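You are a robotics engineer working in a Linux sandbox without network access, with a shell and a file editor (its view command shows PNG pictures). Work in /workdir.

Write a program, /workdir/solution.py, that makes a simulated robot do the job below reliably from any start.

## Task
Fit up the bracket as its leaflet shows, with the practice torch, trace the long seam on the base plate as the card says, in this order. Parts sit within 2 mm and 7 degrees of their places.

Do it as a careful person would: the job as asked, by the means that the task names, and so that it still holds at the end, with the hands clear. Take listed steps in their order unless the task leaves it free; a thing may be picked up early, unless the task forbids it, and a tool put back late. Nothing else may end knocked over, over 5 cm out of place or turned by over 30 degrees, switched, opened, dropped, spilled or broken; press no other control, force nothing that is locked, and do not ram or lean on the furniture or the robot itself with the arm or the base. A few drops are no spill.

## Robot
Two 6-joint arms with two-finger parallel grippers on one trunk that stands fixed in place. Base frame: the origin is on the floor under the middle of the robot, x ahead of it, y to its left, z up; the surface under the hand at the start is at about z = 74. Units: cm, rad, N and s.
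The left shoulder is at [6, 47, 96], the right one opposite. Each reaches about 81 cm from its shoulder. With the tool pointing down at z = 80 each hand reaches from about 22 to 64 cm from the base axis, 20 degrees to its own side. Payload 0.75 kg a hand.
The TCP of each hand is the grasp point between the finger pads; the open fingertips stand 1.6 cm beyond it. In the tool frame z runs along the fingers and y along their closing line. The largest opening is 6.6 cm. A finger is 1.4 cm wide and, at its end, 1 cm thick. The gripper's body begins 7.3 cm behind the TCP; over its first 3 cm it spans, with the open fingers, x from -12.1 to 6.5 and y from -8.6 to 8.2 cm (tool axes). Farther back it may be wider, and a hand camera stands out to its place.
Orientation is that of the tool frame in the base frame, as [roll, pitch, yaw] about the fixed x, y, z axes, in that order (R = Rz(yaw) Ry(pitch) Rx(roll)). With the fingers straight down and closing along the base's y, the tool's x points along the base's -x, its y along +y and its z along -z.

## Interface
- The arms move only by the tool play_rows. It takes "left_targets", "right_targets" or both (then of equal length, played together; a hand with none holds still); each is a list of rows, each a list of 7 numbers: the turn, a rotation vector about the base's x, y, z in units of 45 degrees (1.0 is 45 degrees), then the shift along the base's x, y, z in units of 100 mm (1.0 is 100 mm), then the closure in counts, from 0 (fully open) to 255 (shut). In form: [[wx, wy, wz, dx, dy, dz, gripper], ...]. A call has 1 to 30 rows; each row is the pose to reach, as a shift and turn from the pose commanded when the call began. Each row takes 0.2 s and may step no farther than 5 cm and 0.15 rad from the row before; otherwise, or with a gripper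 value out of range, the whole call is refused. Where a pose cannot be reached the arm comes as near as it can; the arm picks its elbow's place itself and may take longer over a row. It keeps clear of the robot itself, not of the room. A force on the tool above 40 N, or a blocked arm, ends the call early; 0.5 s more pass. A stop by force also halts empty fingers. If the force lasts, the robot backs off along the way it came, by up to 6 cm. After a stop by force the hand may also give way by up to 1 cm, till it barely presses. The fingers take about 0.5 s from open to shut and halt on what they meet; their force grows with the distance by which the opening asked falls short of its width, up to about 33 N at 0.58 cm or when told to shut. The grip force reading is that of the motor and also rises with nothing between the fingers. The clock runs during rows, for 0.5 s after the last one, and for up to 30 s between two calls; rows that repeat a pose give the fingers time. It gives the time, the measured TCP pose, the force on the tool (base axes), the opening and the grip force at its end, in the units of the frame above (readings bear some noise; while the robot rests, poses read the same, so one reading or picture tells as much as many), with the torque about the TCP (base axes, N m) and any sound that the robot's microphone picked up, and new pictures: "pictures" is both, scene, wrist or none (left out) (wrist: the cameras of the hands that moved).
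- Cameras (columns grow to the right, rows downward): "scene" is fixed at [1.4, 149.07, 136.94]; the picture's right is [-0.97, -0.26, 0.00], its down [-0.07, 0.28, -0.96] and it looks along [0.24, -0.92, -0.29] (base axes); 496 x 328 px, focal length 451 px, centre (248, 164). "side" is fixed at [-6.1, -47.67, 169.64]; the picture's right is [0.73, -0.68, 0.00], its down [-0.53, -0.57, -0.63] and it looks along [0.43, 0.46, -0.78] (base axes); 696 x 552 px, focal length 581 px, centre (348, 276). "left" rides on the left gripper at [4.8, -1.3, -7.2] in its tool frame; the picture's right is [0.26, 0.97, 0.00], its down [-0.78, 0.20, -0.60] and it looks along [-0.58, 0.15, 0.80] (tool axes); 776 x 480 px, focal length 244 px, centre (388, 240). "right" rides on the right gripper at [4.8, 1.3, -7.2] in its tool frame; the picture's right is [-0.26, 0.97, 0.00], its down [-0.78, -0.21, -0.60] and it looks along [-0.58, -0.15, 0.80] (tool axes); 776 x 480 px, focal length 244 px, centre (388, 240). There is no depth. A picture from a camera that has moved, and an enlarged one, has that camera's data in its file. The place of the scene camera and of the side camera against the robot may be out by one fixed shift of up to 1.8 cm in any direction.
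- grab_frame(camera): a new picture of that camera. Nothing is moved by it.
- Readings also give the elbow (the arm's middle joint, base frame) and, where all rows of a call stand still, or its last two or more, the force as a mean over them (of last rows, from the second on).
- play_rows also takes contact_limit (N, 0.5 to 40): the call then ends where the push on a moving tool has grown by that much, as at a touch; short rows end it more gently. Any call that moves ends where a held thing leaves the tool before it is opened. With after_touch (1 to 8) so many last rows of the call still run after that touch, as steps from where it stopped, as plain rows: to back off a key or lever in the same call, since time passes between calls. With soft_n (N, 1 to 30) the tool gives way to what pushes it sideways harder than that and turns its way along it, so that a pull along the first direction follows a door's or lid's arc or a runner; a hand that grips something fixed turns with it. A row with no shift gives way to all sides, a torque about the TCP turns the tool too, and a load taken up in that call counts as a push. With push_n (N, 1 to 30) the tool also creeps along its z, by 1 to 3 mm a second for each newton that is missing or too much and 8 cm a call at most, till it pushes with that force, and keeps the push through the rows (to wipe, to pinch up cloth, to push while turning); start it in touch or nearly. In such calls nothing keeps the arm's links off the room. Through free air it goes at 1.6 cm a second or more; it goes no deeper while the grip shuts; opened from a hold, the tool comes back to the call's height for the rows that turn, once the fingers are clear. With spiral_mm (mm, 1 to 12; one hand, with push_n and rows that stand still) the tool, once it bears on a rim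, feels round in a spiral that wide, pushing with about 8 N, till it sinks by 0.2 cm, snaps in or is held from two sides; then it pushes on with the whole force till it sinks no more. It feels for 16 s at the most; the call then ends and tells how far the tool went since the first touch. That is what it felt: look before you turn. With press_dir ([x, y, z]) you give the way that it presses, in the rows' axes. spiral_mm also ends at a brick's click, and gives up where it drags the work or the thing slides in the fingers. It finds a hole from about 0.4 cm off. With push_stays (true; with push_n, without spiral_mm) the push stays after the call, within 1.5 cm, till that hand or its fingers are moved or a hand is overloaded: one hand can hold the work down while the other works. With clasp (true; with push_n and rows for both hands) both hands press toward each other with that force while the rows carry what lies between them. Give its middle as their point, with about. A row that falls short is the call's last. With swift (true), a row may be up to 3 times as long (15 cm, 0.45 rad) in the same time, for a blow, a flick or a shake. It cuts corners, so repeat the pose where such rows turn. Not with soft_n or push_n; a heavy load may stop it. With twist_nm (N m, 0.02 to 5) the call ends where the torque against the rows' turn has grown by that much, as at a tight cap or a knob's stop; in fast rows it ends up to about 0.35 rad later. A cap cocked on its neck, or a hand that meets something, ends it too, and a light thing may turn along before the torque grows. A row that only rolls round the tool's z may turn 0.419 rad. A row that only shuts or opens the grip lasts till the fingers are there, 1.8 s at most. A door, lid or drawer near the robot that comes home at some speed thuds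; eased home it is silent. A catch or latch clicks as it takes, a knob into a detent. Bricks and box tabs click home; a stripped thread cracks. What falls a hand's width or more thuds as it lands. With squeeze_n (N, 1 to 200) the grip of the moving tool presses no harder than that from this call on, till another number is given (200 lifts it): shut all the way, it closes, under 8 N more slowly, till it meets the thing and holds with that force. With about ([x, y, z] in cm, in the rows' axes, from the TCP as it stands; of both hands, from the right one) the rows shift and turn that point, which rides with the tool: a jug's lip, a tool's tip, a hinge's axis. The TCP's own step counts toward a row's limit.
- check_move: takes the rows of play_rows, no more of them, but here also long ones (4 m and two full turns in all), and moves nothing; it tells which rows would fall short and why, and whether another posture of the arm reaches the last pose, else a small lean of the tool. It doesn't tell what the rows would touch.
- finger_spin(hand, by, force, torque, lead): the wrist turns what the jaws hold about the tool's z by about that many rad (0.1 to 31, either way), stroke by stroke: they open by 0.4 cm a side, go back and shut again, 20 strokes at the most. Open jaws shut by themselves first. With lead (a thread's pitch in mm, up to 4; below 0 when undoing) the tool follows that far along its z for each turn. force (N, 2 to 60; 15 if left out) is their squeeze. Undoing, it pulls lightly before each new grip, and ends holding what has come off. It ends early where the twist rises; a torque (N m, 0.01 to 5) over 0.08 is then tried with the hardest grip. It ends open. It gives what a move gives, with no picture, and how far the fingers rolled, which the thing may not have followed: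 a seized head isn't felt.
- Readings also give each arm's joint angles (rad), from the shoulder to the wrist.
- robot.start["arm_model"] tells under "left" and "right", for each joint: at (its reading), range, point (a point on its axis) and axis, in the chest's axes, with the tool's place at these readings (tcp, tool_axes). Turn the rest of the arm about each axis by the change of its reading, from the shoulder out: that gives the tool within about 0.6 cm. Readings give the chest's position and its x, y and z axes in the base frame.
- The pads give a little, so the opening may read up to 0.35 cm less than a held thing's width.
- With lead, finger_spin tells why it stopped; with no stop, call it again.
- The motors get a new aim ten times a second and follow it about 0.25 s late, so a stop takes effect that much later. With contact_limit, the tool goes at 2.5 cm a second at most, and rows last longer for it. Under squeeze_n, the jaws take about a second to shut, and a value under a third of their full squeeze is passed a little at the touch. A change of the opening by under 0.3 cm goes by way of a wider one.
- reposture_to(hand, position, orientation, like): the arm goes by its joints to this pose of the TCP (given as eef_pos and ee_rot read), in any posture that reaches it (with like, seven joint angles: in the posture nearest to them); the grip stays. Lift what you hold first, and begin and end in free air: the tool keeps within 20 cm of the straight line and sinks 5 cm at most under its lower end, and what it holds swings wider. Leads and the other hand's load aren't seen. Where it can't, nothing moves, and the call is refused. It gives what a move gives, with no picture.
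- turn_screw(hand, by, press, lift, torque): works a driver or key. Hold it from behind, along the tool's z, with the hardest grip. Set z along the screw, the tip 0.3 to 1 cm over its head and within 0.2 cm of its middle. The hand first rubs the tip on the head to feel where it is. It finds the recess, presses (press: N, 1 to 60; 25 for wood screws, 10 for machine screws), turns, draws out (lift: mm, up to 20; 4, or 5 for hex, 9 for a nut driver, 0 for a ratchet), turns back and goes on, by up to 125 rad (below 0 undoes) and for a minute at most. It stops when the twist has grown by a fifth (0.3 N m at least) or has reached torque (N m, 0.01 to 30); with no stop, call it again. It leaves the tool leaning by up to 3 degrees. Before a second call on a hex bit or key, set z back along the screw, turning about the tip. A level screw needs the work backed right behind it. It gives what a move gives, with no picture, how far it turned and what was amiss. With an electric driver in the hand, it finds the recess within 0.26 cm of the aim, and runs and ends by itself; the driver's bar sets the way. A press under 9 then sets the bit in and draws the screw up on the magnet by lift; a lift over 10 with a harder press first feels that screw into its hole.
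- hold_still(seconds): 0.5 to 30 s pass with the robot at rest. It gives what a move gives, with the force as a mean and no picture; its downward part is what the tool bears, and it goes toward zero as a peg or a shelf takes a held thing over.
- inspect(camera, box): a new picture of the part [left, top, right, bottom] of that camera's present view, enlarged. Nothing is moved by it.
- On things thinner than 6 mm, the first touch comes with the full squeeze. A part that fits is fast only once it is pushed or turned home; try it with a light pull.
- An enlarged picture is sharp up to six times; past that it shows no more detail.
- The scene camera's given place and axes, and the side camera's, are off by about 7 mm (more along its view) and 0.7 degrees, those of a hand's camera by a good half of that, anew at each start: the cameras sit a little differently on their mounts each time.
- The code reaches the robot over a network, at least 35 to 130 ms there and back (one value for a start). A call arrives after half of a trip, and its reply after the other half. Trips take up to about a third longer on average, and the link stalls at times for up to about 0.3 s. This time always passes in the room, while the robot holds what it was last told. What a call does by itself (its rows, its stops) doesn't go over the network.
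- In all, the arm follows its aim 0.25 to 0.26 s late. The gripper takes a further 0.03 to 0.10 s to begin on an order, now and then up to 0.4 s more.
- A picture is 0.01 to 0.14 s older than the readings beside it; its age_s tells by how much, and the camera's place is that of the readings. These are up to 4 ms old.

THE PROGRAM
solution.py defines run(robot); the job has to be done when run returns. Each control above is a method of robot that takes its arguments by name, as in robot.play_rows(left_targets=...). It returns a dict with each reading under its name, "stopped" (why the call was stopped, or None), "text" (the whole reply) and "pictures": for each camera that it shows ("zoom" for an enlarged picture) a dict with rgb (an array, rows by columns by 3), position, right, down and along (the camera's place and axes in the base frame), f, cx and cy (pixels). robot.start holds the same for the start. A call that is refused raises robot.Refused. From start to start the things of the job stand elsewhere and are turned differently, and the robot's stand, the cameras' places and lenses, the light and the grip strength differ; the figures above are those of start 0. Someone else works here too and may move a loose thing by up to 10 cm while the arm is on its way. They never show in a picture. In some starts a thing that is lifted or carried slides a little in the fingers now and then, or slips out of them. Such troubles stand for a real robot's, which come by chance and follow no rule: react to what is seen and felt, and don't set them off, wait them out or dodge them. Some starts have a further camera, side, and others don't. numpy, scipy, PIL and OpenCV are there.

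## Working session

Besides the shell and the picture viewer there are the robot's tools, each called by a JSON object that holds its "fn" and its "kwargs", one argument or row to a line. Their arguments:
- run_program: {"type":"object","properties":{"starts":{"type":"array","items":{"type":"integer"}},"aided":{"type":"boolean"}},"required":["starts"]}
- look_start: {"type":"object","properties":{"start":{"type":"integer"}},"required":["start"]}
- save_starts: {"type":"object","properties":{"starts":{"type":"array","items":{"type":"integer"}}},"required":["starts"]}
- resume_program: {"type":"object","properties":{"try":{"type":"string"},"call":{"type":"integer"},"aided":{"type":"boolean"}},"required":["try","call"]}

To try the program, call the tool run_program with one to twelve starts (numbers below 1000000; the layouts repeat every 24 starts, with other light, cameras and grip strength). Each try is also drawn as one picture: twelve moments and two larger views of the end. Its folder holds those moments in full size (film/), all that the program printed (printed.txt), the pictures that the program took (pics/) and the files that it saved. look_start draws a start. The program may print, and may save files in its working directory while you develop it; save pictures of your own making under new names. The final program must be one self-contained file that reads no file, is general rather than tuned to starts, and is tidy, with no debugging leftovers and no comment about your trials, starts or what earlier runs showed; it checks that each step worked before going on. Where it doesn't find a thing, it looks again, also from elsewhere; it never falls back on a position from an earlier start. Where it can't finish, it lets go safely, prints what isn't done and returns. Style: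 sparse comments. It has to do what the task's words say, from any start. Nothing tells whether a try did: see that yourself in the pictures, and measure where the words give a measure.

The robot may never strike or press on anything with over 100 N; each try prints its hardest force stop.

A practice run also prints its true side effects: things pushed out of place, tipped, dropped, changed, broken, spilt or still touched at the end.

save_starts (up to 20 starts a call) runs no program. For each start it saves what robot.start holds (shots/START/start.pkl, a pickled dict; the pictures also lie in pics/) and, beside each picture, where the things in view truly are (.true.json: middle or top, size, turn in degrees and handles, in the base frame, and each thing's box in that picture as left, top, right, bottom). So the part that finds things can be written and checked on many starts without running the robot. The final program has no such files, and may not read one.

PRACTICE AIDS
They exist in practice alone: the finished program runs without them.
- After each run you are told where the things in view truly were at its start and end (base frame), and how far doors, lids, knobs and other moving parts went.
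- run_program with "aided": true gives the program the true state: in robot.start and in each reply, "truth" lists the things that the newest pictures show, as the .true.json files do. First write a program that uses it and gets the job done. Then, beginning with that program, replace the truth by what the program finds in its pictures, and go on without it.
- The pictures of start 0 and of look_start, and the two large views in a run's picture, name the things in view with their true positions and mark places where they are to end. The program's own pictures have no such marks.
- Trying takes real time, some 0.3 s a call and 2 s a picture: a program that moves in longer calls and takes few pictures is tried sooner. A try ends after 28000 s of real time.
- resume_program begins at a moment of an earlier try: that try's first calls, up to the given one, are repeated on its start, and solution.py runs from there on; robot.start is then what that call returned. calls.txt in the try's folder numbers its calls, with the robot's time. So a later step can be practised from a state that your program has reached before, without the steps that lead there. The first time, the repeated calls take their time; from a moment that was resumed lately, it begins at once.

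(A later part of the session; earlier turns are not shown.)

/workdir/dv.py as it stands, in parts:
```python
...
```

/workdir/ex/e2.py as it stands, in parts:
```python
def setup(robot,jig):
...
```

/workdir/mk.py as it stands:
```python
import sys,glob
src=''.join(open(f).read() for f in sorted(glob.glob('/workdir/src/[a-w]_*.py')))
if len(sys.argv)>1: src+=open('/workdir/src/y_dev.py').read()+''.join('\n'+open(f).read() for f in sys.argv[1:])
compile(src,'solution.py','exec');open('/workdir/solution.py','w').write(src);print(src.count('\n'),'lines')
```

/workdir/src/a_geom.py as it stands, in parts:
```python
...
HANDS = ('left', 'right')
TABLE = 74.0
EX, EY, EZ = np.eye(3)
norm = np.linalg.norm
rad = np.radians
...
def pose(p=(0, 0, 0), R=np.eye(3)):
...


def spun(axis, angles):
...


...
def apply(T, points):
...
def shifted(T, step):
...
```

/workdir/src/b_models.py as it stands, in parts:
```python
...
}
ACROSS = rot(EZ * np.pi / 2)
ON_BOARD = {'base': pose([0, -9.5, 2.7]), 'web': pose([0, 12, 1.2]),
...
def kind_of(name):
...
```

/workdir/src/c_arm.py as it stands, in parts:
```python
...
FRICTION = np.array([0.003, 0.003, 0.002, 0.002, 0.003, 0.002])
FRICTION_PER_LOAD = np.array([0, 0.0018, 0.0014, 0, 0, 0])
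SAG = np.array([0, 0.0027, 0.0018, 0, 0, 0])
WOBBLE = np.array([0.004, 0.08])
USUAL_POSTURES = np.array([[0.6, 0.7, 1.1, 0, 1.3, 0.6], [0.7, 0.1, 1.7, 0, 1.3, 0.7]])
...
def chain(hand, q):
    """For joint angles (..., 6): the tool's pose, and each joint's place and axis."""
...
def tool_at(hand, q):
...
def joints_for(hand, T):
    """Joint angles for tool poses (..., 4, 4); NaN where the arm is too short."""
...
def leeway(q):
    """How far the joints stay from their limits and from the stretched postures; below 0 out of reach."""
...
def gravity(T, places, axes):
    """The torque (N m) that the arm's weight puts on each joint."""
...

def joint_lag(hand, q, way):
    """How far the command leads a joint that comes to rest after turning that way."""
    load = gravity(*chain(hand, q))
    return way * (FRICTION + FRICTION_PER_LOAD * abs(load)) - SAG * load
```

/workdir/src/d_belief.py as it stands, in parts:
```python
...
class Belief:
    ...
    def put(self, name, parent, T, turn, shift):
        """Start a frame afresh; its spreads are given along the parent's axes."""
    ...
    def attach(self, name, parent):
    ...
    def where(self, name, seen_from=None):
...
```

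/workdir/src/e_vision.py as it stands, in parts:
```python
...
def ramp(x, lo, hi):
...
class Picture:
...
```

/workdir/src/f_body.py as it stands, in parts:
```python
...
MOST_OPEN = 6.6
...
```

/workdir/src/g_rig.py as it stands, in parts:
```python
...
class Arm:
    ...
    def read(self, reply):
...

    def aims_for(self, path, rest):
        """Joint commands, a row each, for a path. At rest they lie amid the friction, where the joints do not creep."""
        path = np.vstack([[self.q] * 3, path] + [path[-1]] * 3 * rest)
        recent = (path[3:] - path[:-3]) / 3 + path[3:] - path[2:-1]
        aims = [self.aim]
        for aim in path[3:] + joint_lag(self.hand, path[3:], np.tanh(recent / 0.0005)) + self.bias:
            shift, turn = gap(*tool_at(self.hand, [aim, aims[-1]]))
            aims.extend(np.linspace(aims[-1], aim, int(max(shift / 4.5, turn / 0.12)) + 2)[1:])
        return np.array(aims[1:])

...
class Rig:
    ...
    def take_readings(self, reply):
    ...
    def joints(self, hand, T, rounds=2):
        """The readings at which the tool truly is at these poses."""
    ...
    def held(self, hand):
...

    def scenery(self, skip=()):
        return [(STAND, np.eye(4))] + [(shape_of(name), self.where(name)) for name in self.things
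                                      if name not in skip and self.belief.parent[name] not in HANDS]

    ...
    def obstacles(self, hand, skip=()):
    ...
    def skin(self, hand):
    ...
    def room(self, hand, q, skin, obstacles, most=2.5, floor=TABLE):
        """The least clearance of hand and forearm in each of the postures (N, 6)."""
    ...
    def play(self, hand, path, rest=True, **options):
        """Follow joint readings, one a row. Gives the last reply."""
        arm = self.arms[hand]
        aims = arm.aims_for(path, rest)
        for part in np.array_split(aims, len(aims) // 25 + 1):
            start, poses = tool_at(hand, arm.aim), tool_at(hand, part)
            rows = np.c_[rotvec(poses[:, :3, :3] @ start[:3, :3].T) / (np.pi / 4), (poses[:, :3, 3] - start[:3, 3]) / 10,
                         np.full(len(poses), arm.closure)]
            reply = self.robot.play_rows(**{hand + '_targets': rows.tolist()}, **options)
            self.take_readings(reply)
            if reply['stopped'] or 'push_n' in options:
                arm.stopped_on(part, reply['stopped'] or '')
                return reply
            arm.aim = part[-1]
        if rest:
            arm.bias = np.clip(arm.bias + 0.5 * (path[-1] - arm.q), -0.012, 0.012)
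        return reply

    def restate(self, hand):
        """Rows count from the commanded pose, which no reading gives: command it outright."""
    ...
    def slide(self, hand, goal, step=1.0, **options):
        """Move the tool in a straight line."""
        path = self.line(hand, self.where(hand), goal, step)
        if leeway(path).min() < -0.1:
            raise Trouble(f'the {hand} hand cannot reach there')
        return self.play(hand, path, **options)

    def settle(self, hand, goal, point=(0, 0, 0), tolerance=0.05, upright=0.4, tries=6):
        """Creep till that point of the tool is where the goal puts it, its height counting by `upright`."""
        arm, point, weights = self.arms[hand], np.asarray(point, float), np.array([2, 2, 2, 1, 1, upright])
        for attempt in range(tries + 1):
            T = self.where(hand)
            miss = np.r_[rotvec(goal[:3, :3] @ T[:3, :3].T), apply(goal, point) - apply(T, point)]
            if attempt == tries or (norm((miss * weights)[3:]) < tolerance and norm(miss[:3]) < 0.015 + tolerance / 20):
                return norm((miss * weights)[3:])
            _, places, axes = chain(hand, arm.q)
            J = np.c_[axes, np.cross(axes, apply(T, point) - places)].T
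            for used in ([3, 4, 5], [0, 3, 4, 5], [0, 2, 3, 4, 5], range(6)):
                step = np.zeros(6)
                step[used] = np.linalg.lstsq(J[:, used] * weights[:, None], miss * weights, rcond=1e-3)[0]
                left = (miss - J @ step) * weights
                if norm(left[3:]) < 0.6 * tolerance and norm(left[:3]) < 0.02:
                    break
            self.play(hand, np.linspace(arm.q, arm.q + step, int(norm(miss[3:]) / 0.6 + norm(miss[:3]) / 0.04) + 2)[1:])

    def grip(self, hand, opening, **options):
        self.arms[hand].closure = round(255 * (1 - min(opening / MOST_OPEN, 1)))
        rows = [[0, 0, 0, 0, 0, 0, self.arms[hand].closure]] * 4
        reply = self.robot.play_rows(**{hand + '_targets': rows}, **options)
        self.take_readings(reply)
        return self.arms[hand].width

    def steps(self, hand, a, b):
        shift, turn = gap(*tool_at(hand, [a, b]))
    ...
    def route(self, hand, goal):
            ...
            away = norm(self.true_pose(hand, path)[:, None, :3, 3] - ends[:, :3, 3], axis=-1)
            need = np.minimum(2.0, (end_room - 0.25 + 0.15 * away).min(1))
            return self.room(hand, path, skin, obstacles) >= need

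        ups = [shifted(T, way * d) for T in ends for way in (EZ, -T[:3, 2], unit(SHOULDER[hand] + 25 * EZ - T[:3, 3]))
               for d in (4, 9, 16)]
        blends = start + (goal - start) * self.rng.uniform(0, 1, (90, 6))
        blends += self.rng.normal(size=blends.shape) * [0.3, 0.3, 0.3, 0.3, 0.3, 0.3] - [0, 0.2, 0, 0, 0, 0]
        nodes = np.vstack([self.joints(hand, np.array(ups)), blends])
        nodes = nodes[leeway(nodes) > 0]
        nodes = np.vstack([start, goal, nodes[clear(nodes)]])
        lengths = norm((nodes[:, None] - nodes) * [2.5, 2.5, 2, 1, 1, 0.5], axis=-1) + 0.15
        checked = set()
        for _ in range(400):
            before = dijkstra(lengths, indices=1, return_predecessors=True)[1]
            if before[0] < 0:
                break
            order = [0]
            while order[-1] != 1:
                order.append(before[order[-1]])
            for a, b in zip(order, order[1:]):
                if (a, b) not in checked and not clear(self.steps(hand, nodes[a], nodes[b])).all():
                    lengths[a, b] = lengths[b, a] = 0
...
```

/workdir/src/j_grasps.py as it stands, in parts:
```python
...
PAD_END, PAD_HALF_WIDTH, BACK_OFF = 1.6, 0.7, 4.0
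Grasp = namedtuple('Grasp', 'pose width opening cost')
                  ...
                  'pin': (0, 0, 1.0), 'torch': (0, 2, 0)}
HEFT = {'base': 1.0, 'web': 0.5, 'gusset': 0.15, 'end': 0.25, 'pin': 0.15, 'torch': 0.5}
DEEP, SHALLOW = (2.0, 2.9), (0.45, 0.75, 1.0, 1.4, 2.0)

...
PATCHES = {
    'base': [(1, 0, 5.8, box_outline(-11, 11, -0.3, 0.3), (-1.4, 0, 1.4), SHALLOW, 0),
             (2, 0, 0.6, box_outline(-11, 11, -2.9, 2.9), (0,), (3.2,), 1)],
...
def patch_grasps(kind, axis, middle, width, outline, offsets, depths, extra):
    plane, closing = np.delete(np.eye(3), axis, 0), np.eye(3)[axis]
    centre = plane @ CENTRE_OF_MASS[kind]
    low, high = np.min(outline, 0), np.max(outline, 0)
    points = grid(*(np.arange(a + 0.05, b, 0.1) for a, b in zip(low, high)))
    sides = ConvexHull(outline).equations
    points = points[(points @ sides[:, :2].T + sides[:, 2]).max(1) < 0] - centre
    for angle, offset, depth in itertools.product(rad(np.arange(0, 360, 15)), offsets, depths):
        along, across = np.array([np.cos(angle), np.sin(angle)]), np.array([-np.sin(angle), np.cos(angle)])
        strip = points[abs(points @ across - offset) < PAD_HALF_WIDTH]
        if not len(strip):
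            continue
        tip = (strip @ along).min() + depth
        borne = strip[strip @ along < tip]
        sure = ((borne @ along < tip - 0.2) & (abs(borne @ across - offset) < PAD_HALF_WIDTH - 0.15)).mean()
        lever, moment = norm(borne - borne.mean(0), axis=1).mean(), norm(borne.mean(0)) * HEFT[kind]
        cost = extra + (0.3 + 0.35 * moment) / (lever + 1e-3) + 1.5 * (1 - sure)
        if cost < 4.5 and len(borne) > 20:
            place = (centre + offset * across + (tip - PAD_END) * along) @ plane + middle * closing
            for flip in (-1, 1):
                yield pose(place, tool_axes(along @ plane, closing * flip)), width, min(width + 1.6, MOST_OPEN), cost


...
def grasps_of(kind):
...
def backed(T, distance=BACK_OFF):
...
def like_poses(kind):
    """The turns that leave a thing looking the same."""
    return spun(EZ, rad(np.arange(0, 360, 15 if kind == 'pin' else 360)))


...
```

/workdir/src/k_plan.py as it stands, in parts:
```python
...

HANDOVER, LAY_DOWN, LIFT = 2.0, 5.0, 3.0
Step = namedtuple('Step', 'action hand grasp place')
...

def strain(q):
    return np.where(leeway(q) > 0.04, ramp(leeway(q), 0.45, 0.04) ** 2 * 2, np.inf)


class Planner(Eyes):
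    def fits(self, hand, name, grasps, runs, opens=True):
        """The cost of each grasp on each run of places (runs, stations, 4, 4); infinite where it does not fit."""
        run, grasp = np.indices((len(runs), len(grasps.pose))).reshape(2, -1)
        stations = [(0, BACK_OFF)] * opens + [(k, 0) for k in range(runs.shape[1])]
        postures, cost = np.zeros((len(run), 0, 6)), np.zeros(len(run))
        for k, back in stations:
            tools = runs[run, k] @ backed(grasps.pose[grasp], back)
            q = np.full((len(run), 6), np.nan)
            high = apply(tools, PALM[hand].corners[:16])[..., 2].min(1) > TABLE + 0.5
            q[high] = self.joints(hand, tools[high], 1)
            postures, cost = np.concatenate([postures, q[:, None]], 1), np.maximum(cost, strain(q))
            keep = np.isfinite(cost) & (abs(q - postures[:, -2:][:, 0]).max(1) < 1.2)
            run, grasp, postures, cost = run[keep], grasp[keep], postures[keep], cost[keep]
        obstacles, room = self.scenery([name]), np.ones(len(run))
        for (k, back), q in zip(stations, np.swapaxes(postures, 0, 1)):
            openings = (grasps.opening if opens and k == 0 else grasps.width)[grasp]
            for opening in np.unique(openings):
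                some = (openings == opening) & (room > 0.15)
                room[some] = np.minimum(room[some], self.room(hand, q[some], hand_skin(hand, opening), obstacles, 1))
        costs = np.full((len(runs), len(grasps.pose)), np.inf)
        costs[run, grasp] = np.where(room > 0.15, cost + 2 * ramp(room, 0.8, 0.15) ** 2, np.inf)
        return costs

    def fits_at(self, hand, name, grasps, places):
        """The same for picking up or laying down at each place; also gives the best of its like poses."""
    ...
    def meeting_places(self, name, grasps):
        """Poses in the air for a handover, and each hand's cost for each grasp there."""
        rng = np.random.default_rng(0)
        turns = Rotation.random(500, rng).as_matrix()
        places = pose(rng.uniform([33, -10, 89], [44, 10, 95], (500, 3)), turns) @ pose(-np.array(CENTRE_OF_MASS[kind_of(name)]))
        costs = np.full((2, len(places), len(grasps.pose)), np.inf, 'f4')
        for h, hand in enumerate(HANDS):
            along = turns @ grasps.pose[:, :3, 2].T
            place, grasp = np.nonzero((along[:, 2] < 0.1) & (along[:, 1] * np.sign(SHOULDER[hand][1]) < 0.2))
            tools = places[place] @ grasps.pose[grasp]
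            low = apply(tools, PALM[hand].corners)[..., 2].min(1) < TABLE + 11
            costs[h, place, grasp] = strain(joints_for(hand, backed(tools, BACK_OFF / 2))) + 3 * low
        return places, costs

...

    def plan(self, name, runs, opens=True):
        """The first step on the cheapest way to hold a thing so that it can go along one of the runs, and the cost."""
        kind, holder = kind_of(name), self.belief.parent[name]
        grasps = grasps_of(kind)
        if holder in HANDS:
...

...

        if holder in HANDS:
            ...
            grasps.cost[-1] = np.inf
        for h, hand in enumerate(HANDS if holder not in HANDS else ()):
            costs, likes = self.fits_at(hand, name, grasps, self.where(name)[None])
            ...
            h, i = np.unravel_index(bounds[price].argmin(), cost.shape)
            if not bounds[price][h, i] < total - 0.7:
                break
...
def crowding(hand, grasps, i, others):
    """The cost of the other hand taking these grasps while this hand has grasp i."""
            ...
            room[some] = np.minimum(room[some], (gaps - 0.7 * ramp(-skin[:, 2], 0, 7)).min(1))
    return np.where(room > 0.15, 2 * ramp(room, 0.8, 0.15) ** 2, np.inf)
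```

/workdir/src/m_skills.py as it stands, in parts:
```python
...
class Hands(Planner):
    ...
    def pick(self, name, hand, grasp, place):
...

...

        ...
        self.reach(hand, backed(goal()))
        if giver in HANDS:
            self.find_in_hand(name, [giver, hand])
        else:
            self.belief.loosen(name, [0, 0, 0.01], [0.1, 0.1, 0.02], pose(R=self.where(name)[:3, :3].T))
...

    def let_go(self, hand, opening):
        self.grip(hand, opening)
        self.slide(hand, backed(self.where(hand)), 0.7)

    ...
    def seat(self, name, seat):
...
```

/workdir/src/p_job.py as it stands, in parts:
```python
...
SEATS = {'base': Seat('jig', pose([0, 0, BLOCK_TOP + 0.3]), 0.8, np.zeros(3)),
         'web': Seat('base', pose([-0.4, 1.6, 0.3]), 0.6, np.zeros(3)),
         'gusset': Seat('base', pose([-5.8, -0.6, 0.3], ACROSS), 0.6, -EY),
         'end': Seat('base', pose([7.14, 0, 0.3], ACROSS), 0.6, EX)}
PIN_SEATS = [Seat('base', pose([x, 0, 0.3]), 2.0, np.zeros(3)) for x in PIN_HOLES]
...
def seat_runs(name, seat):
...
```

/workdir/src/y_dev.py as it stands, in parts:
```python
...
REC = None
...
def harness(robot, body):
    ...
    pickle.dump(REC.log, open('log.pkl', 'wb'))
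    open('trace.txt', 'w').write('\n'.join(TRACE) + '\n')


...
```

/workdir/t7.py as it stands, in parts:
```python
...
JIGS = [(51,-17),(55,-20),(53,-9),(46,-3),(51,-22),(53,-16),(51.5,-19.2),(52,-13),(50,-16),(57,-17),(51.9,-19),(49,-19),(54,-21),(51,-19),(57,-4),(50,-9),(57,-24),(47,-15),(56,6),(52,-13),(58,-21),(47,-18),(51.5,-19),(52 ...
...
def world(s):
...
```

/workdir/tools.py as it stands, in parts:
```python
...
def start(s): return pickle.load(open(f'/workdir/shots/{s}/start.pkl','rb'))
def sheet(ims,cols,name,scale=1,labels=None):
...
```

```bash
cd /workdir && python3 - <<'E'
import pickle,glob
for s in (22,46,70):
    L=pickle.load(open(f'runs/016_start{s}/log.pkl','rb'))
    print(s,[(round(r['clock']),r['left_width'],r['left_grasp_force']) for n,kw,r in L[26:58:2] if n=='play_rows'])
    for i,(n,kw,r) in enumerate(L):
        if r.get('stopped') or 'thud' in r.get('text',''): print(i,r['stopped'],r['text'][-300:])
E
ls runs/016_start46/film; grep 'see\|grip\|settle' runs/016_start46/trace.txt | tail -8; grep 'see\|grip\|settle' runs/016_start70/trace.txt | tail -8
python3 - <<'E'
import sys;sys.path.insert(0,'/workdir')
from tools import *
ims=[]
for s in (46,70,22):
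    fs=sorted(glob.glob(f'/workdir/runs/016_start{s}/film/*'))
    ims+=[cv2.imread(f)[...,::-1] for f in fs[4:8]]
print([i.shape for i in ims])
sheet(ims,4,'/tmp/a.png',0.7)
E
```

```text
22 [(46, 6.58, 0.1), (50, 5.77, 32.4), (56, 5.77, 32.7), (61, 5.77, 33.1), (67, 5.77, 33.5), (72, 5.77, 33.0), (77, 5.77, 33.0), (83, 5.77, 32.7), (88, 5.77, 33.1), (93, 5.77, 33.5), (98, 5.77, 32.8), (104, 5.77, 33.2), (109, 5.77, 32.9), (114, 5.77, 33.3), (119, 5.77, 32.6), (125, 5.77, 33.6)]
46 [(45, 6.58, 0.0), (49, 5.79, 30.3), (55, 5.79, 30.2), (60, 5.79, 30.1), (65, 5.79, 30.6), (70, 5.79, 30.1), (75, 5.79, 30.0), (81, 5.79, 30.4), (86, 5.79, 29.8), (91, 5.79, 29.9), (96, 5.79, 30.1), (101, 5.79, 29.9), (105, 0.02, 21.8), (110, 0.02, 21.6), (116, 0.02, 22.0), (121, 0.02, 21.9)]
50 stopped in row 6 (left hand): the held thing left the tool; the commanded pose is now the measured one ht_elbow: [9.48, -45.63, 126.36]
left joints allow a turn about the tool's z of: [5.411, -0.524]
chest position: [-0.0, -0.02, 95.99]
chest axes: [[1.0, 0.0, 0.0], [0.0, 1.0, 0.0], [0.0, 0.0, 1.0]]
stopped in row 6 (left hand): the held thing left the tool; the commanded pose is now the measured one
70 [(45, 5.77, 33.0), (56, 5.77, 32.9), (61, 5.77, 32.9), (66, 5.77, 33.3), (71, 5.77, 33.0), (77, 5.77, 33.1), (82, 5.77, 33.0), (87, 5.77, 32.8), (92, 5.77, 32.6), (97, 5.77, 33.2), (102, 5.77, 33.2), (107, 5.77, 32.3), (112, 5.77, 33.2), (117, 0.0, 25.8), (122, 0.0, 25.9)]
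53 stopped in row 8 (left hand): the held thing left the tool; the commanded pose is now the measured one ght_elbow: [9.74, -45.32, 126.18]
left joints allow a turn about the tool's z of: [5.411, -0.524]
chest position: [-0.0, -0.0, 95.99]
chest axes: [[1.0, 0.0, 0.0], [0.0, 1.0, 0.0], [0.0, 0.0, 1.0]]
stopped in row 8 (left hand): the held thing left the tool; the commanded pose is now the measured one
00_0s.png
01_10s.png
02_30s.png
03_43s.png
04_55s.png
05_73s.png
06_83s.png
07_104s.png
08_118s.png
09_134s.png
10_160s.png
11_178s.png
[19] see right x1.0 jig:0.77/0.43 board:0.82/0.53 web:0.67/0.46 gusset:0.71/0.53 end:0.63/0.49 pin 0:0.86/0.45 pin 1:0.89/0.42 torch:0.69/0.34
[20] grip left 6.6 -> 6.58 F[-0.8  0.  -0.4] 
[22] see left x1.0 board:0.89/0.13 base:0.89/0.11 gusset:0.94/0.14 end:0.88/0.10
[24] see left x1.0 board:0.91/0.04 base:0.91/0.03 end:0.82/0.04
[24] settle left left 0.089 
[26] settle left left 0.075 
[27] grip left 0.0 -> 5.79 F[-1.   1.1  0.7] 
[29] see left x1.0 board:0.90/0.03 base:0.84/0.03 gusset:0.91/0.04 end:0.88/0.02
[19] see right x1.0 jig:0.72/0.44 board:0.79/0.55 web:0.70/0.46 end:0.68/0.51 pin 0:0.87/0.43 pin 1:0.83/0.41 torch:0.70/0.34
[20] grip left 6.6 -> 6.58 F[ 0.8 -0.8  0.4] 
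[22] see left x1.0 board:0.88/0.14 base:0.88/0.12 gusset:0.97/0.15 end:0.86/0.12
[24] see left x1.0 board:0.89/0.03 base:0.88/0.03 end:0.80/0.02
[24] settle left left 0.080 
[25] settle left left 0.063 
[26] grip left 0.0 -> 5.77 F[-1.1 -0.6  0.3] 
[28] see left x1.0 board:0.85/0.05 base:0.81/0.04 end:0.85/0.04
[(400, 640, 3), (400, 640, 3), (400, 640, 3), (400, 640, 3), (400, 640, 3), (400, 640, 3), (400, 640, 3), (400, 640, 3), (400, 640, 3), (400, 640, 3), (400, 640, 3), (400, 640, 3)]
```

View /tmp/a.png

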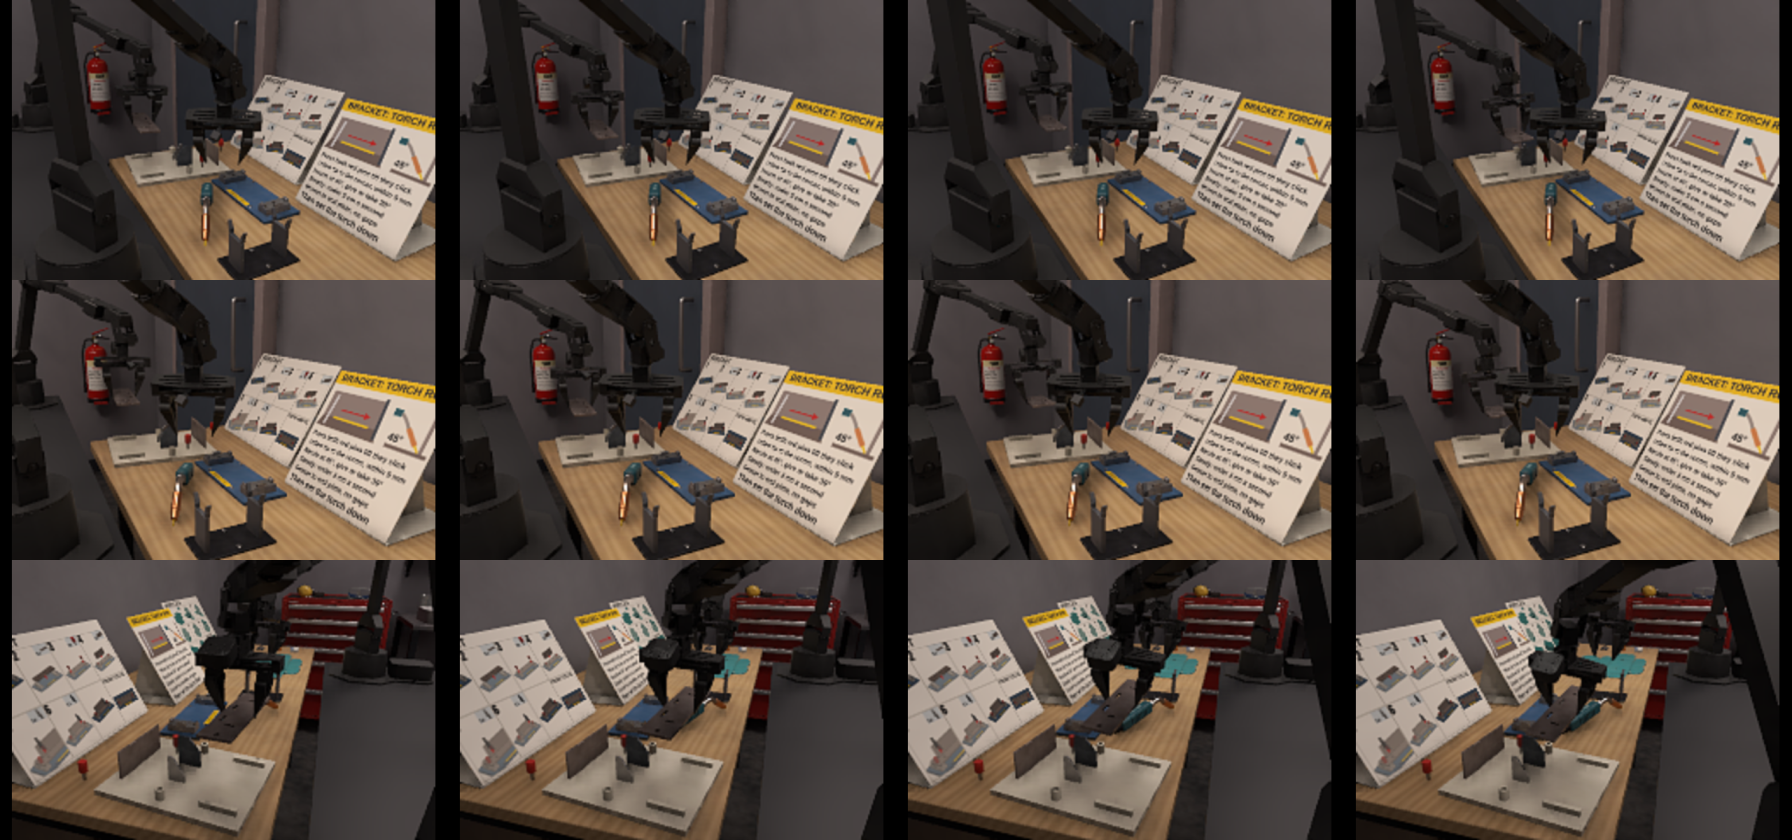

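```bash
cd /workdir
python3 - <<'E'
def sub(p,*pairs):
    s=open(p).read()
    for a,b in pairs:
        assert a in s,(p,a)
        s=s.replace(a,b)
    open(p,'w').write(s)
open('/workdir/ed.py','w').write('''def sub(p,*pairs):
    p=p if '/' in p else __import__('glob').glob('/workdir/src/'+p+'_*.py')[0]
    s=open(p).read()
    for a,b in pairs:
        assert a in s,(p,a)
        s=s.replace(a,b)
    open(p,'w').write(s)
def between_marks(p,a,b,new):
    p=p if '/' in p else __import__('glob').glob('/workdir/src/'+p+'_*.py')[0]
    s=open(p).read();i=s.index(a);j=s.index(b,i) if b else len(s)
    open(p,'w').write(s[:i]+new+s[j:])
''')
E
python3 - <<'E'
from ed import *
sub('c',("""WOBBLE =""","""SAG_PER_LOAD = np.array([0, 0.0078, 0.0025, 0.016, 0.016, 0])
MOST_LIFT = 10.8
WOBBLE ="""))
between_marks('c','def joint_lag',None,'''def burdens(hand, q, weight):
    """The torques of the arm's own weight, and of a weight in its hand."""
    T, places, axes = chain(hand, q)
    return gravity(T, places, axes), weight / 100 * (axes * np.cross(EZ, T[..., None, :3, 3] - places)).sum(-1)


def shoulder_load(hand, q, weight):
    return sum(burdens(hand, q, weight))[..., 1]


def joint_lag(hand, q, way, weight):
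    """How far the command leads a joint that comes to rest after turning that way."""
    own, load = burdens(hand, q, weight)
    return way * (FRICTION + FRICTION_PER_LOAD * abs(own + load)) - SAG * own - SAG_PER_LOAD * load


def jacobian(hand, q, point):
    """How the joints turn the tool and shift that point of it."""
    T, places, axes = chain(hand, q)
    return np.c_[axes, np.cross(axes, apply(T, point) - places)].T


def sparing(hand, start, path, weight):
    """The path, with the tool pitching instead wherever the shoulder would have to lift too much."""
    path, before = path.copy(), start[1]
    for q in path:
        for _ in range(3 * (q[1] < before and shoulder_load(hand, q, weight) > MOST_LIFT)):
            J = jacobian(hand, q, 1.5 * EZ)
            pitch = np.linalg.solve(J, np.r_[J[:3, 1], 0, 0, 0])
            q += pitch * np.clip((before - q[1]) / pitch[1], -0.1, 0.1)
        before = q[1]
    return path
''')
sub('g',("def aims_for(self, path, rest):","def aims_for(self, path, rest, weight):"),
("np.tanh(recent / 0.0005))","np.tanh(recent / 0.0005), weight)"),
("arm.aims_for(path, rest)","arm.aims_for(path, rest, self.weight(hand))"),
("""    def scenery(""","""    def weight(self, hand):
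        return WEIGHT[kind_of(self.held(hand))] if self.held(hand) else 0

    def scenery("""),
("""        return self.play(hand, path, **options)
""","""        return self.play(hand, sparing(hand, self.arms[hand].q, path, self.weight(hand)), **options)
"""),
("""            _, places, axes = chain(hand, arm.q)
            J = np.c_[axes, np.cross(axes, apply(T, point) - places)].T
""","""            J = jacobian(hand, arm.q, point)
"""),
("""            self.play(hand, np.linspace(arm.q, arm.q + step, int(norm(miss[3:]) / 0.6 + norm(miss[:3]) / 0.04) + 2)[1:])
""","""            path = np.linspace(arm.q, arm.q + step, int(norm(miss[3:]) / 0.6 + norm(miss[:3]) / 0.04) + 2)[1:]
            self.play(hand, sparing(hand, arm.q, path, self.weight(hand)))
"""),
("""        nodes = np.vstack([self.joints(hand, np.array(ups)), blends])
""","""        if shoulder_load(hand, start, self.weight(hand)) > MOST_LIFT - 0.3:
            folds = start + self.rng.uniform([-0.1, 0, -0.9, -0.3, 0, -0.2], [0.1, 0, 0, 0.3, 1.5, 0.2], (60, 6))
            blends = np.vstack([blends, start + (folds - start) * self.rng.uniform(0.2, 1, (60, 1)), folds])
        nodes = np.vstack([self.joints(hand, np.array(ups)), blends])
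"""),
("""        checked = set()
""","""        strained = shoulder_load(hand, (nodes[:, None] * 3 + nodes) / 4, self.weight(hand)) > MOST_LIFT
        lengths += 10 * strained * ramp(nodes[:, None, 1] - nodes[:, 1], 0, 0.05)
        checked = set()
"""),
("dijkstra(lengths, indices=1","dijkstra(lengths.T, indices=1"))
sub('b',("""ACROSS = rot""","""WEIGHT = {'base': 5.9, 'web': 3.4, 'gusset': 0.55, 'end': 1.2, 'pin': 0.2, 'torch': 2.0}
ACROSS = rot"""))
sub('j',("""HEFT = {'base': 1.0, 'web': 0.5, 'gusset': 0.15, 'end': 0.25, 'pin': 0.15, 'torch': 0.5}
""",""),
("norm(borne.mean(0)) * HEFT[kind]","norm(borne.mean(0)) * heft"),
("    low, high = np.min(outline, 0), np.max(outline, 0)","    low, high, heft = np.min(outline, 0), np.max(outline, 0), 0.12 + WEIGHT[kind] / 7"),
("+ 1.5 * (1 - sure)","+ 1.5 * (1 - sure) + (0.5 + heft) * ramp(depth, 2.2, 0.3)"),
("cost < 4.5 and","cost < 5.2 and"),
("(0.45, 0.75, 1.0, 1.4, 2.0)","(0.48, 0.8, 1.1, 1.45, 2.0)"))
sub('k',("""def strain(q):
    return np.where(leeway(q) > 0.04, ramp(leeway(q), 0.45, 0.04) ** 2 * 2, np.inf)
""","""def strain(hand, q, kind):
    cost, ok = np.full(len(q), np.inf), leeway(q) > 0.04
    cost[ok] = 2 * ramp(leeway(q[ok]), 0.45, 0.04) ** 2 + 6 * ramp(shoulder_load(hand, q[ok], WEIGHT[kind]), 10.3, 13.5)
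    return cost


def squeeze(room):
    return np.where(room > LEAST_ROOM, 1.5 * ramp(room, 0.65, LEAST_ROOM) ** 2, np.inf)
"""),
("HANDOVER, LAY_DOWN, LIFT = 2.0, 5.0, 3.0","HANDOVER, LAY_DOWN, LIFT, LEAST_ROOM = 2.0, 5.0, 3.0, 0.1"),
("strain(q))","strain(hand, q, kind_of(name)))"),
("strain(joints_for(hand, backed(tools, BACK_OFF / 2)))","strain(hand, joints_for(hand, backed(tools, BACK_OFF / 2)), kind_of(name))"),
("(room > 0.15)","(room > LEAST_ROOM)"),
("np.where(room > 0.15, cost + 2 * ramp(room, 0.8, 0.15) ** 2, np.inf)","cost + squeeze(room)"),
("np.where(room > 0.15, 2 * ramp(room, 0.8, 0.15) ** 2, np.inf)","squeeze(room - 0.1)"),
("rng.uniform([33, -10, 89], [44, 10, 95], (500, 3))","rng.uniform([30, -10, 86], [42, 10, 93], (500, 3))"),
("< TABLE + 11","< TABLE + 10"))
sub('m',("""    def let_go(self, hand, opening):
""","""    def steady(self, hand):
        \"\"\"Take up or give up a weight without moving.\"\"\"
        self.play(hand, self.arms[hand].q[None])

    def let_go(self, hand, opening):
        self.steady(hand)
"""),
("""        if giver in HANDS:
            self.let_go(giver""","""        if giver in HANDS:
            self.steady(hand)
            self.let_go(giver"""))
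E
cat > ex/e3.py <<'E'
def body(robot):
    r=setup(robot,JIGS[22])
    r.seat('base',SEATS['base'])
    r.seat('pin 1',PIN_SEATS[1]);r.seat('pin 0',PIN_SEATS[0])
    for n in ('web','gusset','end'): r.seat(n,SEATS[n])
def run(robot): harness(robot,body)
E
python3 mk.py ex/e2.py ex/e3.py; python3 t7.py 22 1
```

```text
1642 lines
layout 22
  base      7.2 pick right tilt 45 gcost 1.8 w 5.8 (3.1s)
  base      0.9 finish right tilt 180 gcost inf w 5.8 (0.1s)
  pin 1     3.2 pick left tilt 45 gcost 1.5 w 1.8 (2.5s)
  pin 1     1.5 finish left tilt 180 gcost inf w 1.8 (1.2s)
  pin 0     1.9 pick right tilt 30 gcost 1.2 w 1.8 (3.0s)
  pin 0     0.1 finish right tilt 180 gcost inf w 1.8 (1.9s)
  web       6.0 pick left tilt 45 gcost 1.7 w 0.5 (4.5s)
  web       3.4 pass right tilt 12 gcost 1.4 w 0.5 (1.2s)
  web       0.0 finish right tilt 180 gcost inf w 0.5 (0.1s)
  gusset    4.7 pick left tilt 0 gcost 1.1 w 0.5 (10.1s)
  gusset    3.6 pass right tilt 11 gcost 1.4 w 0.5 (12.1s)
  gusset    0.0 finish right tilt 180 gcost inf w 0.5 (0.1s)
  end       3.1 pick right tilt 45 gcost 2.6 w 5.2 (0.8s)
  end       0.0 finish right tilt 180 gcost inf w 5.2 (0.1s)
layout 1
  base      8.4 pick right tilt 45 gcost 1.8 w 5.8 (0.2s)
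  base      2.3 finish right tilt 180 gcost inf w 5.8 (0.1s)
  pin 0     1.4 pick right tilt 30 gcost 1.2 w 1.8 (2.3s)
  pin 0     0.2 finish right tilt 180 gcost inf w 1.8 (0.8s)
  pin 1     1.2 pick right tilt 15 gcost 1.2 w 1.8 (3.3s)
  pin 1     0.0 finish right tilt 180 gcost inf w 1.8 (1.5s)
  web       inf finish left tilt 180 gcost 3.7 w 0.5 (0.1s)
  gusset    6.2 pick left tilt 15 gcost 1.0 w 0.5 (20.8s)
  gusset    4.2 pass right tilt 16 gcost 1.5 w 0.5 (23.9s)
  gusset    0.2 finish right tilt 180 gcost inf w 0.5 (0.1s)
  end       3.0 pick right tilt 60 gcost 1.3 w 0.5 (0.2s)
  end       0.2 finish right tilt 180 gcost inf w 0.5 (0.1s)
```

```bash
cd /workdir && cat > t8.py <<'E'
from t7 import *
r=world(22);name='base';g=grasps_of(name)
runs=r.where('jig')@seat_runs(name,SEATS['base'])
fin=r.fits('right',name,g,runs).min(0)+g.cost
pk=r.fits_at('left',name,g,r.where(name)[None])[0][0]+g.cost
places,costs=r.meeting_places(name,g)
out=[]
for i in np.argsort(pk)[:60]:
    js=np.flatnonzero(fin<5)
    both=(costs[0,:,i,None]+costs[1][:,js]).min(0);cr=crowding('left',g,i,js)
    k=(both+cr+fin[js]).argmin();j=js[k]
    out.append((pk[i]+both[k]+cr[k]+fin[j],pk[i],both[k],cr[k],fin[j],g.pose[i,:3,3],g.pose[i,:3,2],g.pose[j,:3,3],g.pose[j,:3,2]))
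for o in sorted(out,key=lambda o:o[0])[:8]: print(np.array(o[:5]),*o[5:])
print(np.sort(pk)[:10],np.sort(fin)[:10])
E
python3 t8.py
```

```text
[5.83 2.88 0.   0.   2.95] [-2.41  0.    0.43] [ 0.71  0.   -0.71] [2.41 0.   0.43] [-0.71  0.   -0.71]
[5.9  2.96 0.   0.   2.95] [-2.03  0.    0.72] [ 0.5   0.   -0.87] [2.41 0.   0.43] [-0.71  0.   -0.71]
[6.12 3.17 0.   0.   2.95] [-2.03  0.    0.72] [ 0.5   0.   -0.87] [2.41 0.   0.43] [-0.71  0.   -0.71]
[6.24 3.3  0.   0.   2.95] [-2.8   0.    0.82] [ 0.71  0.   -0.71] [2.41 0.   0.43] [-0.71  0.   -0.71]
[6.38 1.69 0.   0.   4.69] [-0.42  0.    0.42] [ 0.71  0.   -0.71] [3.87 0.   0.62] [-0.87  0.   -0.5 ]
[6.46 1.77 0.   0.   4.69] [-0.42  0.    0.73] [ 0.5   0.   -0.87] [3.87 0.   0.62] [-0.87  0.   -0.5 ]
[6.52 2.75 0.   0.82 2.95] [-1.05  0.    1.05] [ 0.71  0.   -0.71] [2.41 0.   0.43] [-0.71  0.   -0.71]
[6.52 1.83 0.   0.   4.69] [-0.81  0.    0.81] [ 0.71  0.   -0.71] [3.87 0.   0.62] [-0.87  0.   -0.5 ]
[1.69 1.77 1.83 1.89 1.91 1.91 1.91 1.91 1.92 1.92] [2.03 2.13 2.45 2.63 2.72 2.78 2.8  2.9  2.95 3.3 ]
```

```bash
cd /workdir && python3 - <<'E'
from ed import *
sub('j',("(-1.4, 0, 1.4), SHALLOW","(-1.5, -0.9, 0, 0.9, 1.5), SHALLOW"),
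("rad(np.arange(0, 360, 15 if kind == 'pin' else 360))","rad(np.arange(0, 360, 20 if kind == 'pin' else 360))"))
between_marks('k',"        for h, hand in enumerate(HANDS if holder not in HANDS","        least =","""        for (h, hand), lean in itertools.product(enumerate(HANDS), self.leans(name)):
            wide = grasps._replace(opening=grasps.opening + abs(lean) * 11)
            costs, likes = self.fits_at(hand, name, wide, self.where(name) @ spun(EX, [lean]))
            offer = np.where(wide.opening <= MOST_OPEN, costs[0] + grasps.cost + abs(lean) * 6, np.inf)
            for j in np.flatnonzero(offer < cost[h]):
                cost[h, j], first[h, j] = offer[j], Step('pick', hand, Grasp(*(values[j] for values in wide)), likes[0, j])
""")
sub('k',("""    def plan(self""","""    def leans(self, name):
        \"\"\"How far a grip may tip a thing; a plate in the board's slots leans when it is gripped aslant.\"\"\"
        parent = self.belief.parent[name]
        return [] if parent in HANDS else rad([0, -12, 12, -22, 22] if parent == 'board' and name == 'web' else [0])

    def plan(self"""),
("total - 0.7","total - 1.0"))
between_marks('g',"    def grip(","        reply = self.robot.play_rows(**{hand + '_targets': rows}","""    def grip(self, hand, opening, **options):
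        \"\"\"Open or shut the fingers, a little at a time.\"\"\"
        arm = self.arms[hand]
        start = min(arm.width + 0.4 * (opening > arm.width), MOST_OPEN)
        widths = np.linspace(start, min(opening, MOST_OPEN), int(abs(opening - start) / 0.8) + 3)[1:]
        rows = [[0, 0, 0, 0, 0, 0, round(255 * (1 - width / MOST_OPEN))] for width in np.r_[widths, widths[-1]]]
        arm.closure = rows[-1][-1]
""")
E
python3 mk.py ex/e2.py ex/e3.py; python3 t7.py 1 18 | grep 'web\|lay'
```

```text
1653 lines
layout 1
  web      10.4 pick left tilt 49 gcost 2.4 w 0.5 (5.3s)
  web       3.5 pass right tilt 44 gcost 1.4 w 0.5 (1.1s)
  web       0.1 finish right tilt 180 gcost inf w 0.5 (0.1s)
layout 18
  web       8.3 pick left tilt 37 gcost 2.1 w 0.5 (0.2s)
  web       2.8 finish left tilt 180 gcost inf w 0.5 (0.0s)
```

{"fn": "run_program", "kwargs": {
  "starts": [22],
  "aided": true
}}

```text
start 22: the program ran to its end; ended at 69 s after 34 calls; force stops 0; side effects: br plate is still touched; picture: runs/017_start22/film.png
truly, at the start (base frame, cm): base plate middle [32.3, 12.1, 76.7], turned -96.0 degrees; web plate middle [53.6, 9.8, 77.9], turned -96.0 degrees; small gusset middle [43.6, 14.1, 77.5], turned -6.0 degrees; end plate middle [43.3, 7.7, 78.2], turned -6.0 degrees; red lock pin middle [47.9, 3.8, 77.4], turned 18.0 degrees; red lock pin middle [62.3, 17.7, 76.2], turned -176.0 degrees; practice torch middle [36.4, -21.9, 75.5], turned 152.0 degrees; cream parts board middle [41.7, 11.0, 75.7], turned -96.0 degrees; torch run card middle [70.7, -40.8, 87.3], turned -90.0 degrees
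truly, at the end (base frame, cm): base plate middle [34.8, 7.6, 78.0], turned -94.0 degrees; web plate middle [53.6, 9.8, 77.9], turned -96.0 degrees; small gusset middle [43.6, 14.1, 77.5], turned -6.0 degrees; end plate middle [43.3, 7.6, 78.2], turned -6.0 degrees; red lock pin middle [47.9, 3.8, 77.4], turned 18.0 degrees; red lock pin middle [62.3, 17.7, 76.2], turned -176.0 degrees; practice torch middle [36.4, -21.9, 75.5], turned 152.0 degrees; cream parts board middle [41.7, 11.0, 75.7], turned -96.0 degrees; leaflet middle [77.8, 1.7, 87.3], turned -93.0 degrees
truly, parts that move: teal mailer left inner wall turns from 90 (shut) to 0 (open) degrees: -0 at the start, -0 to -0 on the way, -0 at the end
base'])
    ~~~~~~^^^^^^^^^^^^^^^^^^^^^^
  File "solution.py", line 1477, in seat
    self.reach(hand, tool(seat.depth + 2.5, 1.5))
    ~~~~~~~~~~^^^^^^^^^^^^^^^^^^^^^^^^^^^^^^^^^^^
  File "solution.py", line 1324, in reach
    self.travel(hand, goal)
    ~~~~~~~~~~~^^^^^^^^^^^^
  File "solution.py", line 1607, in outer
    result = inner(self, *a, **k)
  File "solution.py", line 994, in travel
    raise Trouble(f'the {hand} arm was stopped: {stopped}')
<run_path>.Trouble: the right arm was stopped: stopped in row 4 (right hand): the arm was blocked; the commanded pose is now the measured one
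```

```bash
cd /workdir && tail -n +19 runs/017*/trace.txt | cut -c1-200
```

```text
[19] plan base 7.3 pick right w5.8 c1.8 z[-0.71  0.   -0.71] p[0.81 0.   0.81] (3.6s)
[20] grip right 6.6 -> 6.58 F[-0.8 -0.2 -0.5] 
[21] travel left [ 34.    39.49 110.27] tilt 20 q[-0.25 -0.45  1.9   0.    1.35  0.  ] 
[23] travel right [31.74  8.33 80.32] tilt 45 q[1.05 0.76 1.51 1.13 0.31 1.72] 
[24] see right x1.0 board:0.83/0.16 base:0.86/0.14 gusset:0.71/0.18 end:0.97/0.17
[25] slide right miss [ 0.04 -0.05 -0.2 ] F[ 0.4  0.1 -1. ]  
[26] see right x1.0 board:0.85/0.06 base:0.84/0.05 gusset:0.70/0.06
[27] settle right left 0.095 
[28] slide right miss [-0.14 -0.01  0.09] F[-1.9 -1.1  1.2]  
[30] settle right left 0.076 
[31] grip right 0.0 -> 5.75 F[0.2 0.5 0.7] 
[32] slide right miss [ 1.43 -0.71  0.12] F[-1.4 -2.1 -6.1]  
[33] see right x1.0 board:0.84/0.16 base:0.86/0.17 gusset:0.68/0.15
[33] plan base 0.9 finish right w5.8 cinf z[-0.68 -0.   -0.74] p[0.67 0.01 1.  ] 
[34] STOP stopped in row 4 (right hand): the arm was blocked; the commanded pose is now the measured one
[34] Traceback (most recent call last):
  File "solution.py", line 1592, in harness
    body(REC)
    ~~~~^^^^^
  File "solution.py", line 1650, in body
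    r.seat('base',SEATS['base'])
    ~~~~~~^^^^^^^^^^^^^^^^^^^^^^
  File "solution.py", line 1477, in seat
    self.reach(hand, tool(seat.depth + 2.5, 1.5))
    ~~~~~~~~~~^^^^^^^^^^^^^^^^^^^^^^^^^^^^^^^^^^^
  File "solution.py", line 1324, in reach
    self.travel(hand, goal)
    ~~~~~~~~~~~^^^^^^^^^^^^
  File "solution.py", line 1607, in outer
    result = inner(self, *a, **k)
  File "solution.py", line 994, in travel
    raise Trouble(f'the {hand} arm was stopped: {stopped}')
<run_path>.Trouble: the right arm was stopped: stopped in row 4 (right hand): the arm was blocked; the commanded pose is now the measured one

[34] cpu 10
```

```bash
cd /workdir && cat >> src/y_dev.py <<'E'


STATES = {}
_take = Rig.take_readings
def snapshot(rig):
    import copy
    STATES[len(REC.log) - 1] = copy.deepcopy(dict(belief={**rig.belief.__dict__, 'P': rig.belief.P.astype('f4')}, arms={h: a.__dict__ for h, a in rig.arms.items()}, things=rig.things))
def snapped(cls, name):
    inner = getattr(cls, name)
    def outer(self, *a, **k):
        snapshot(self)
        return inner(self, *a, **k)
    setattr(cls, name, outer)
snapped(Planner, 'plan'); snapped(Rig, 'route'); snapped(Eyes, 'observe')
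E
python3 - <<'E'
from ed import *
sub('y',("    open('trace.txt'","    pickle.dump(STATES, open('states.pkl', 'wb'))\n    open('trace.txt'"))
E
cat >> dv.py <<'E'
class Fake: pass
def restore(run,call,cls=None):
    d=glob.glob(f'/workdir/runs/{run}*')[0];L=pickle.load(open(d+'/log.pkl','rb'));S=pickle.load(open(d+'/states.pkl','rb'))
    f=Fake();f.start=dict(L[0][2]);f.start['pictures']={k:{**v,'rgb':cv2.imdecode(v['rgb'],1)} for k,v in f.start['pictures'].items()}
    r=(cls or globals().get('Job') or Hands)(f);s=S[max(k for k in S if k<=call)]
    r.belief.__dict__.update(s['belief']);r.belief.P=r.belief.P.astype(float);r.things=s['things']
    for h in HANDS: r.arms[h].__dict__.update(s['arms'][h])
    r.log=L
    return r
def logged_picture(r,call):
    n,kw,rep=r.log[call];v=list(rep['pictures'].values())[0]
    return Picture(kw['camera'],{**v,'rgb':cv2.imdecode(v['rgb'],1)})
E
cat > t8.py <<'E'
from t7 import *
L=pickle.load(open('runs/017_start22/log.pkl','rb'))
r=world(22);r.take_readings(L[32][2]);h='right';r.belief.put('base',None,shifted(r.where('base'),[1.4,-0.7,3.1]),0.01,0.1);r.belief.attach('base',h)
q=r.arms[h].q;print(q,shoulder_load(h,q,5.9))
F=q+np.random.default_rng(0).uniform([-0.1,0,-1.2,-1,0,-0.2],[0.1,0,0,1,1.9,0.2],(3000,6));F=F[leeway(F)>0]
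ok=r.room(h,F,r.skin(h),r.obstacles(h))>2;ld=shoulder_load(h,F,5.9)
for k in np.flatnonzero(ok)[np.argsort(ld[ok])][[0,10,50,100,200]]: print(F[k],ld[k],tool_at(h,F[k])[:3,3])
E
python3 t8.py
```

```text
[1.07 0.88 1.12 0.32 0.66 2.62] 12.611292396555644
[1.16 0.88 1.07 1.3  1.88 2.52] 11.047366788199271 [ 7.99  3.72 96.94]
[1.04 0.88 0.94 0.96 1.81 2.57] 11.274767834575675 [16.75  2.99 93.57]
[1.05 0.88 0.7  0.56 1.82 2.59] 11.666372200795267 [22.81  3.04 93.87]
[1.12 0.88 0.65 0.03 1.77 2.56] 11.854864700084374 [28.94  1.57 92.02]
[ 1.05  0.88  0.67 -0.08  1.6   2.57] 12.148712156340727 [35.8   1.27 91.24]
```

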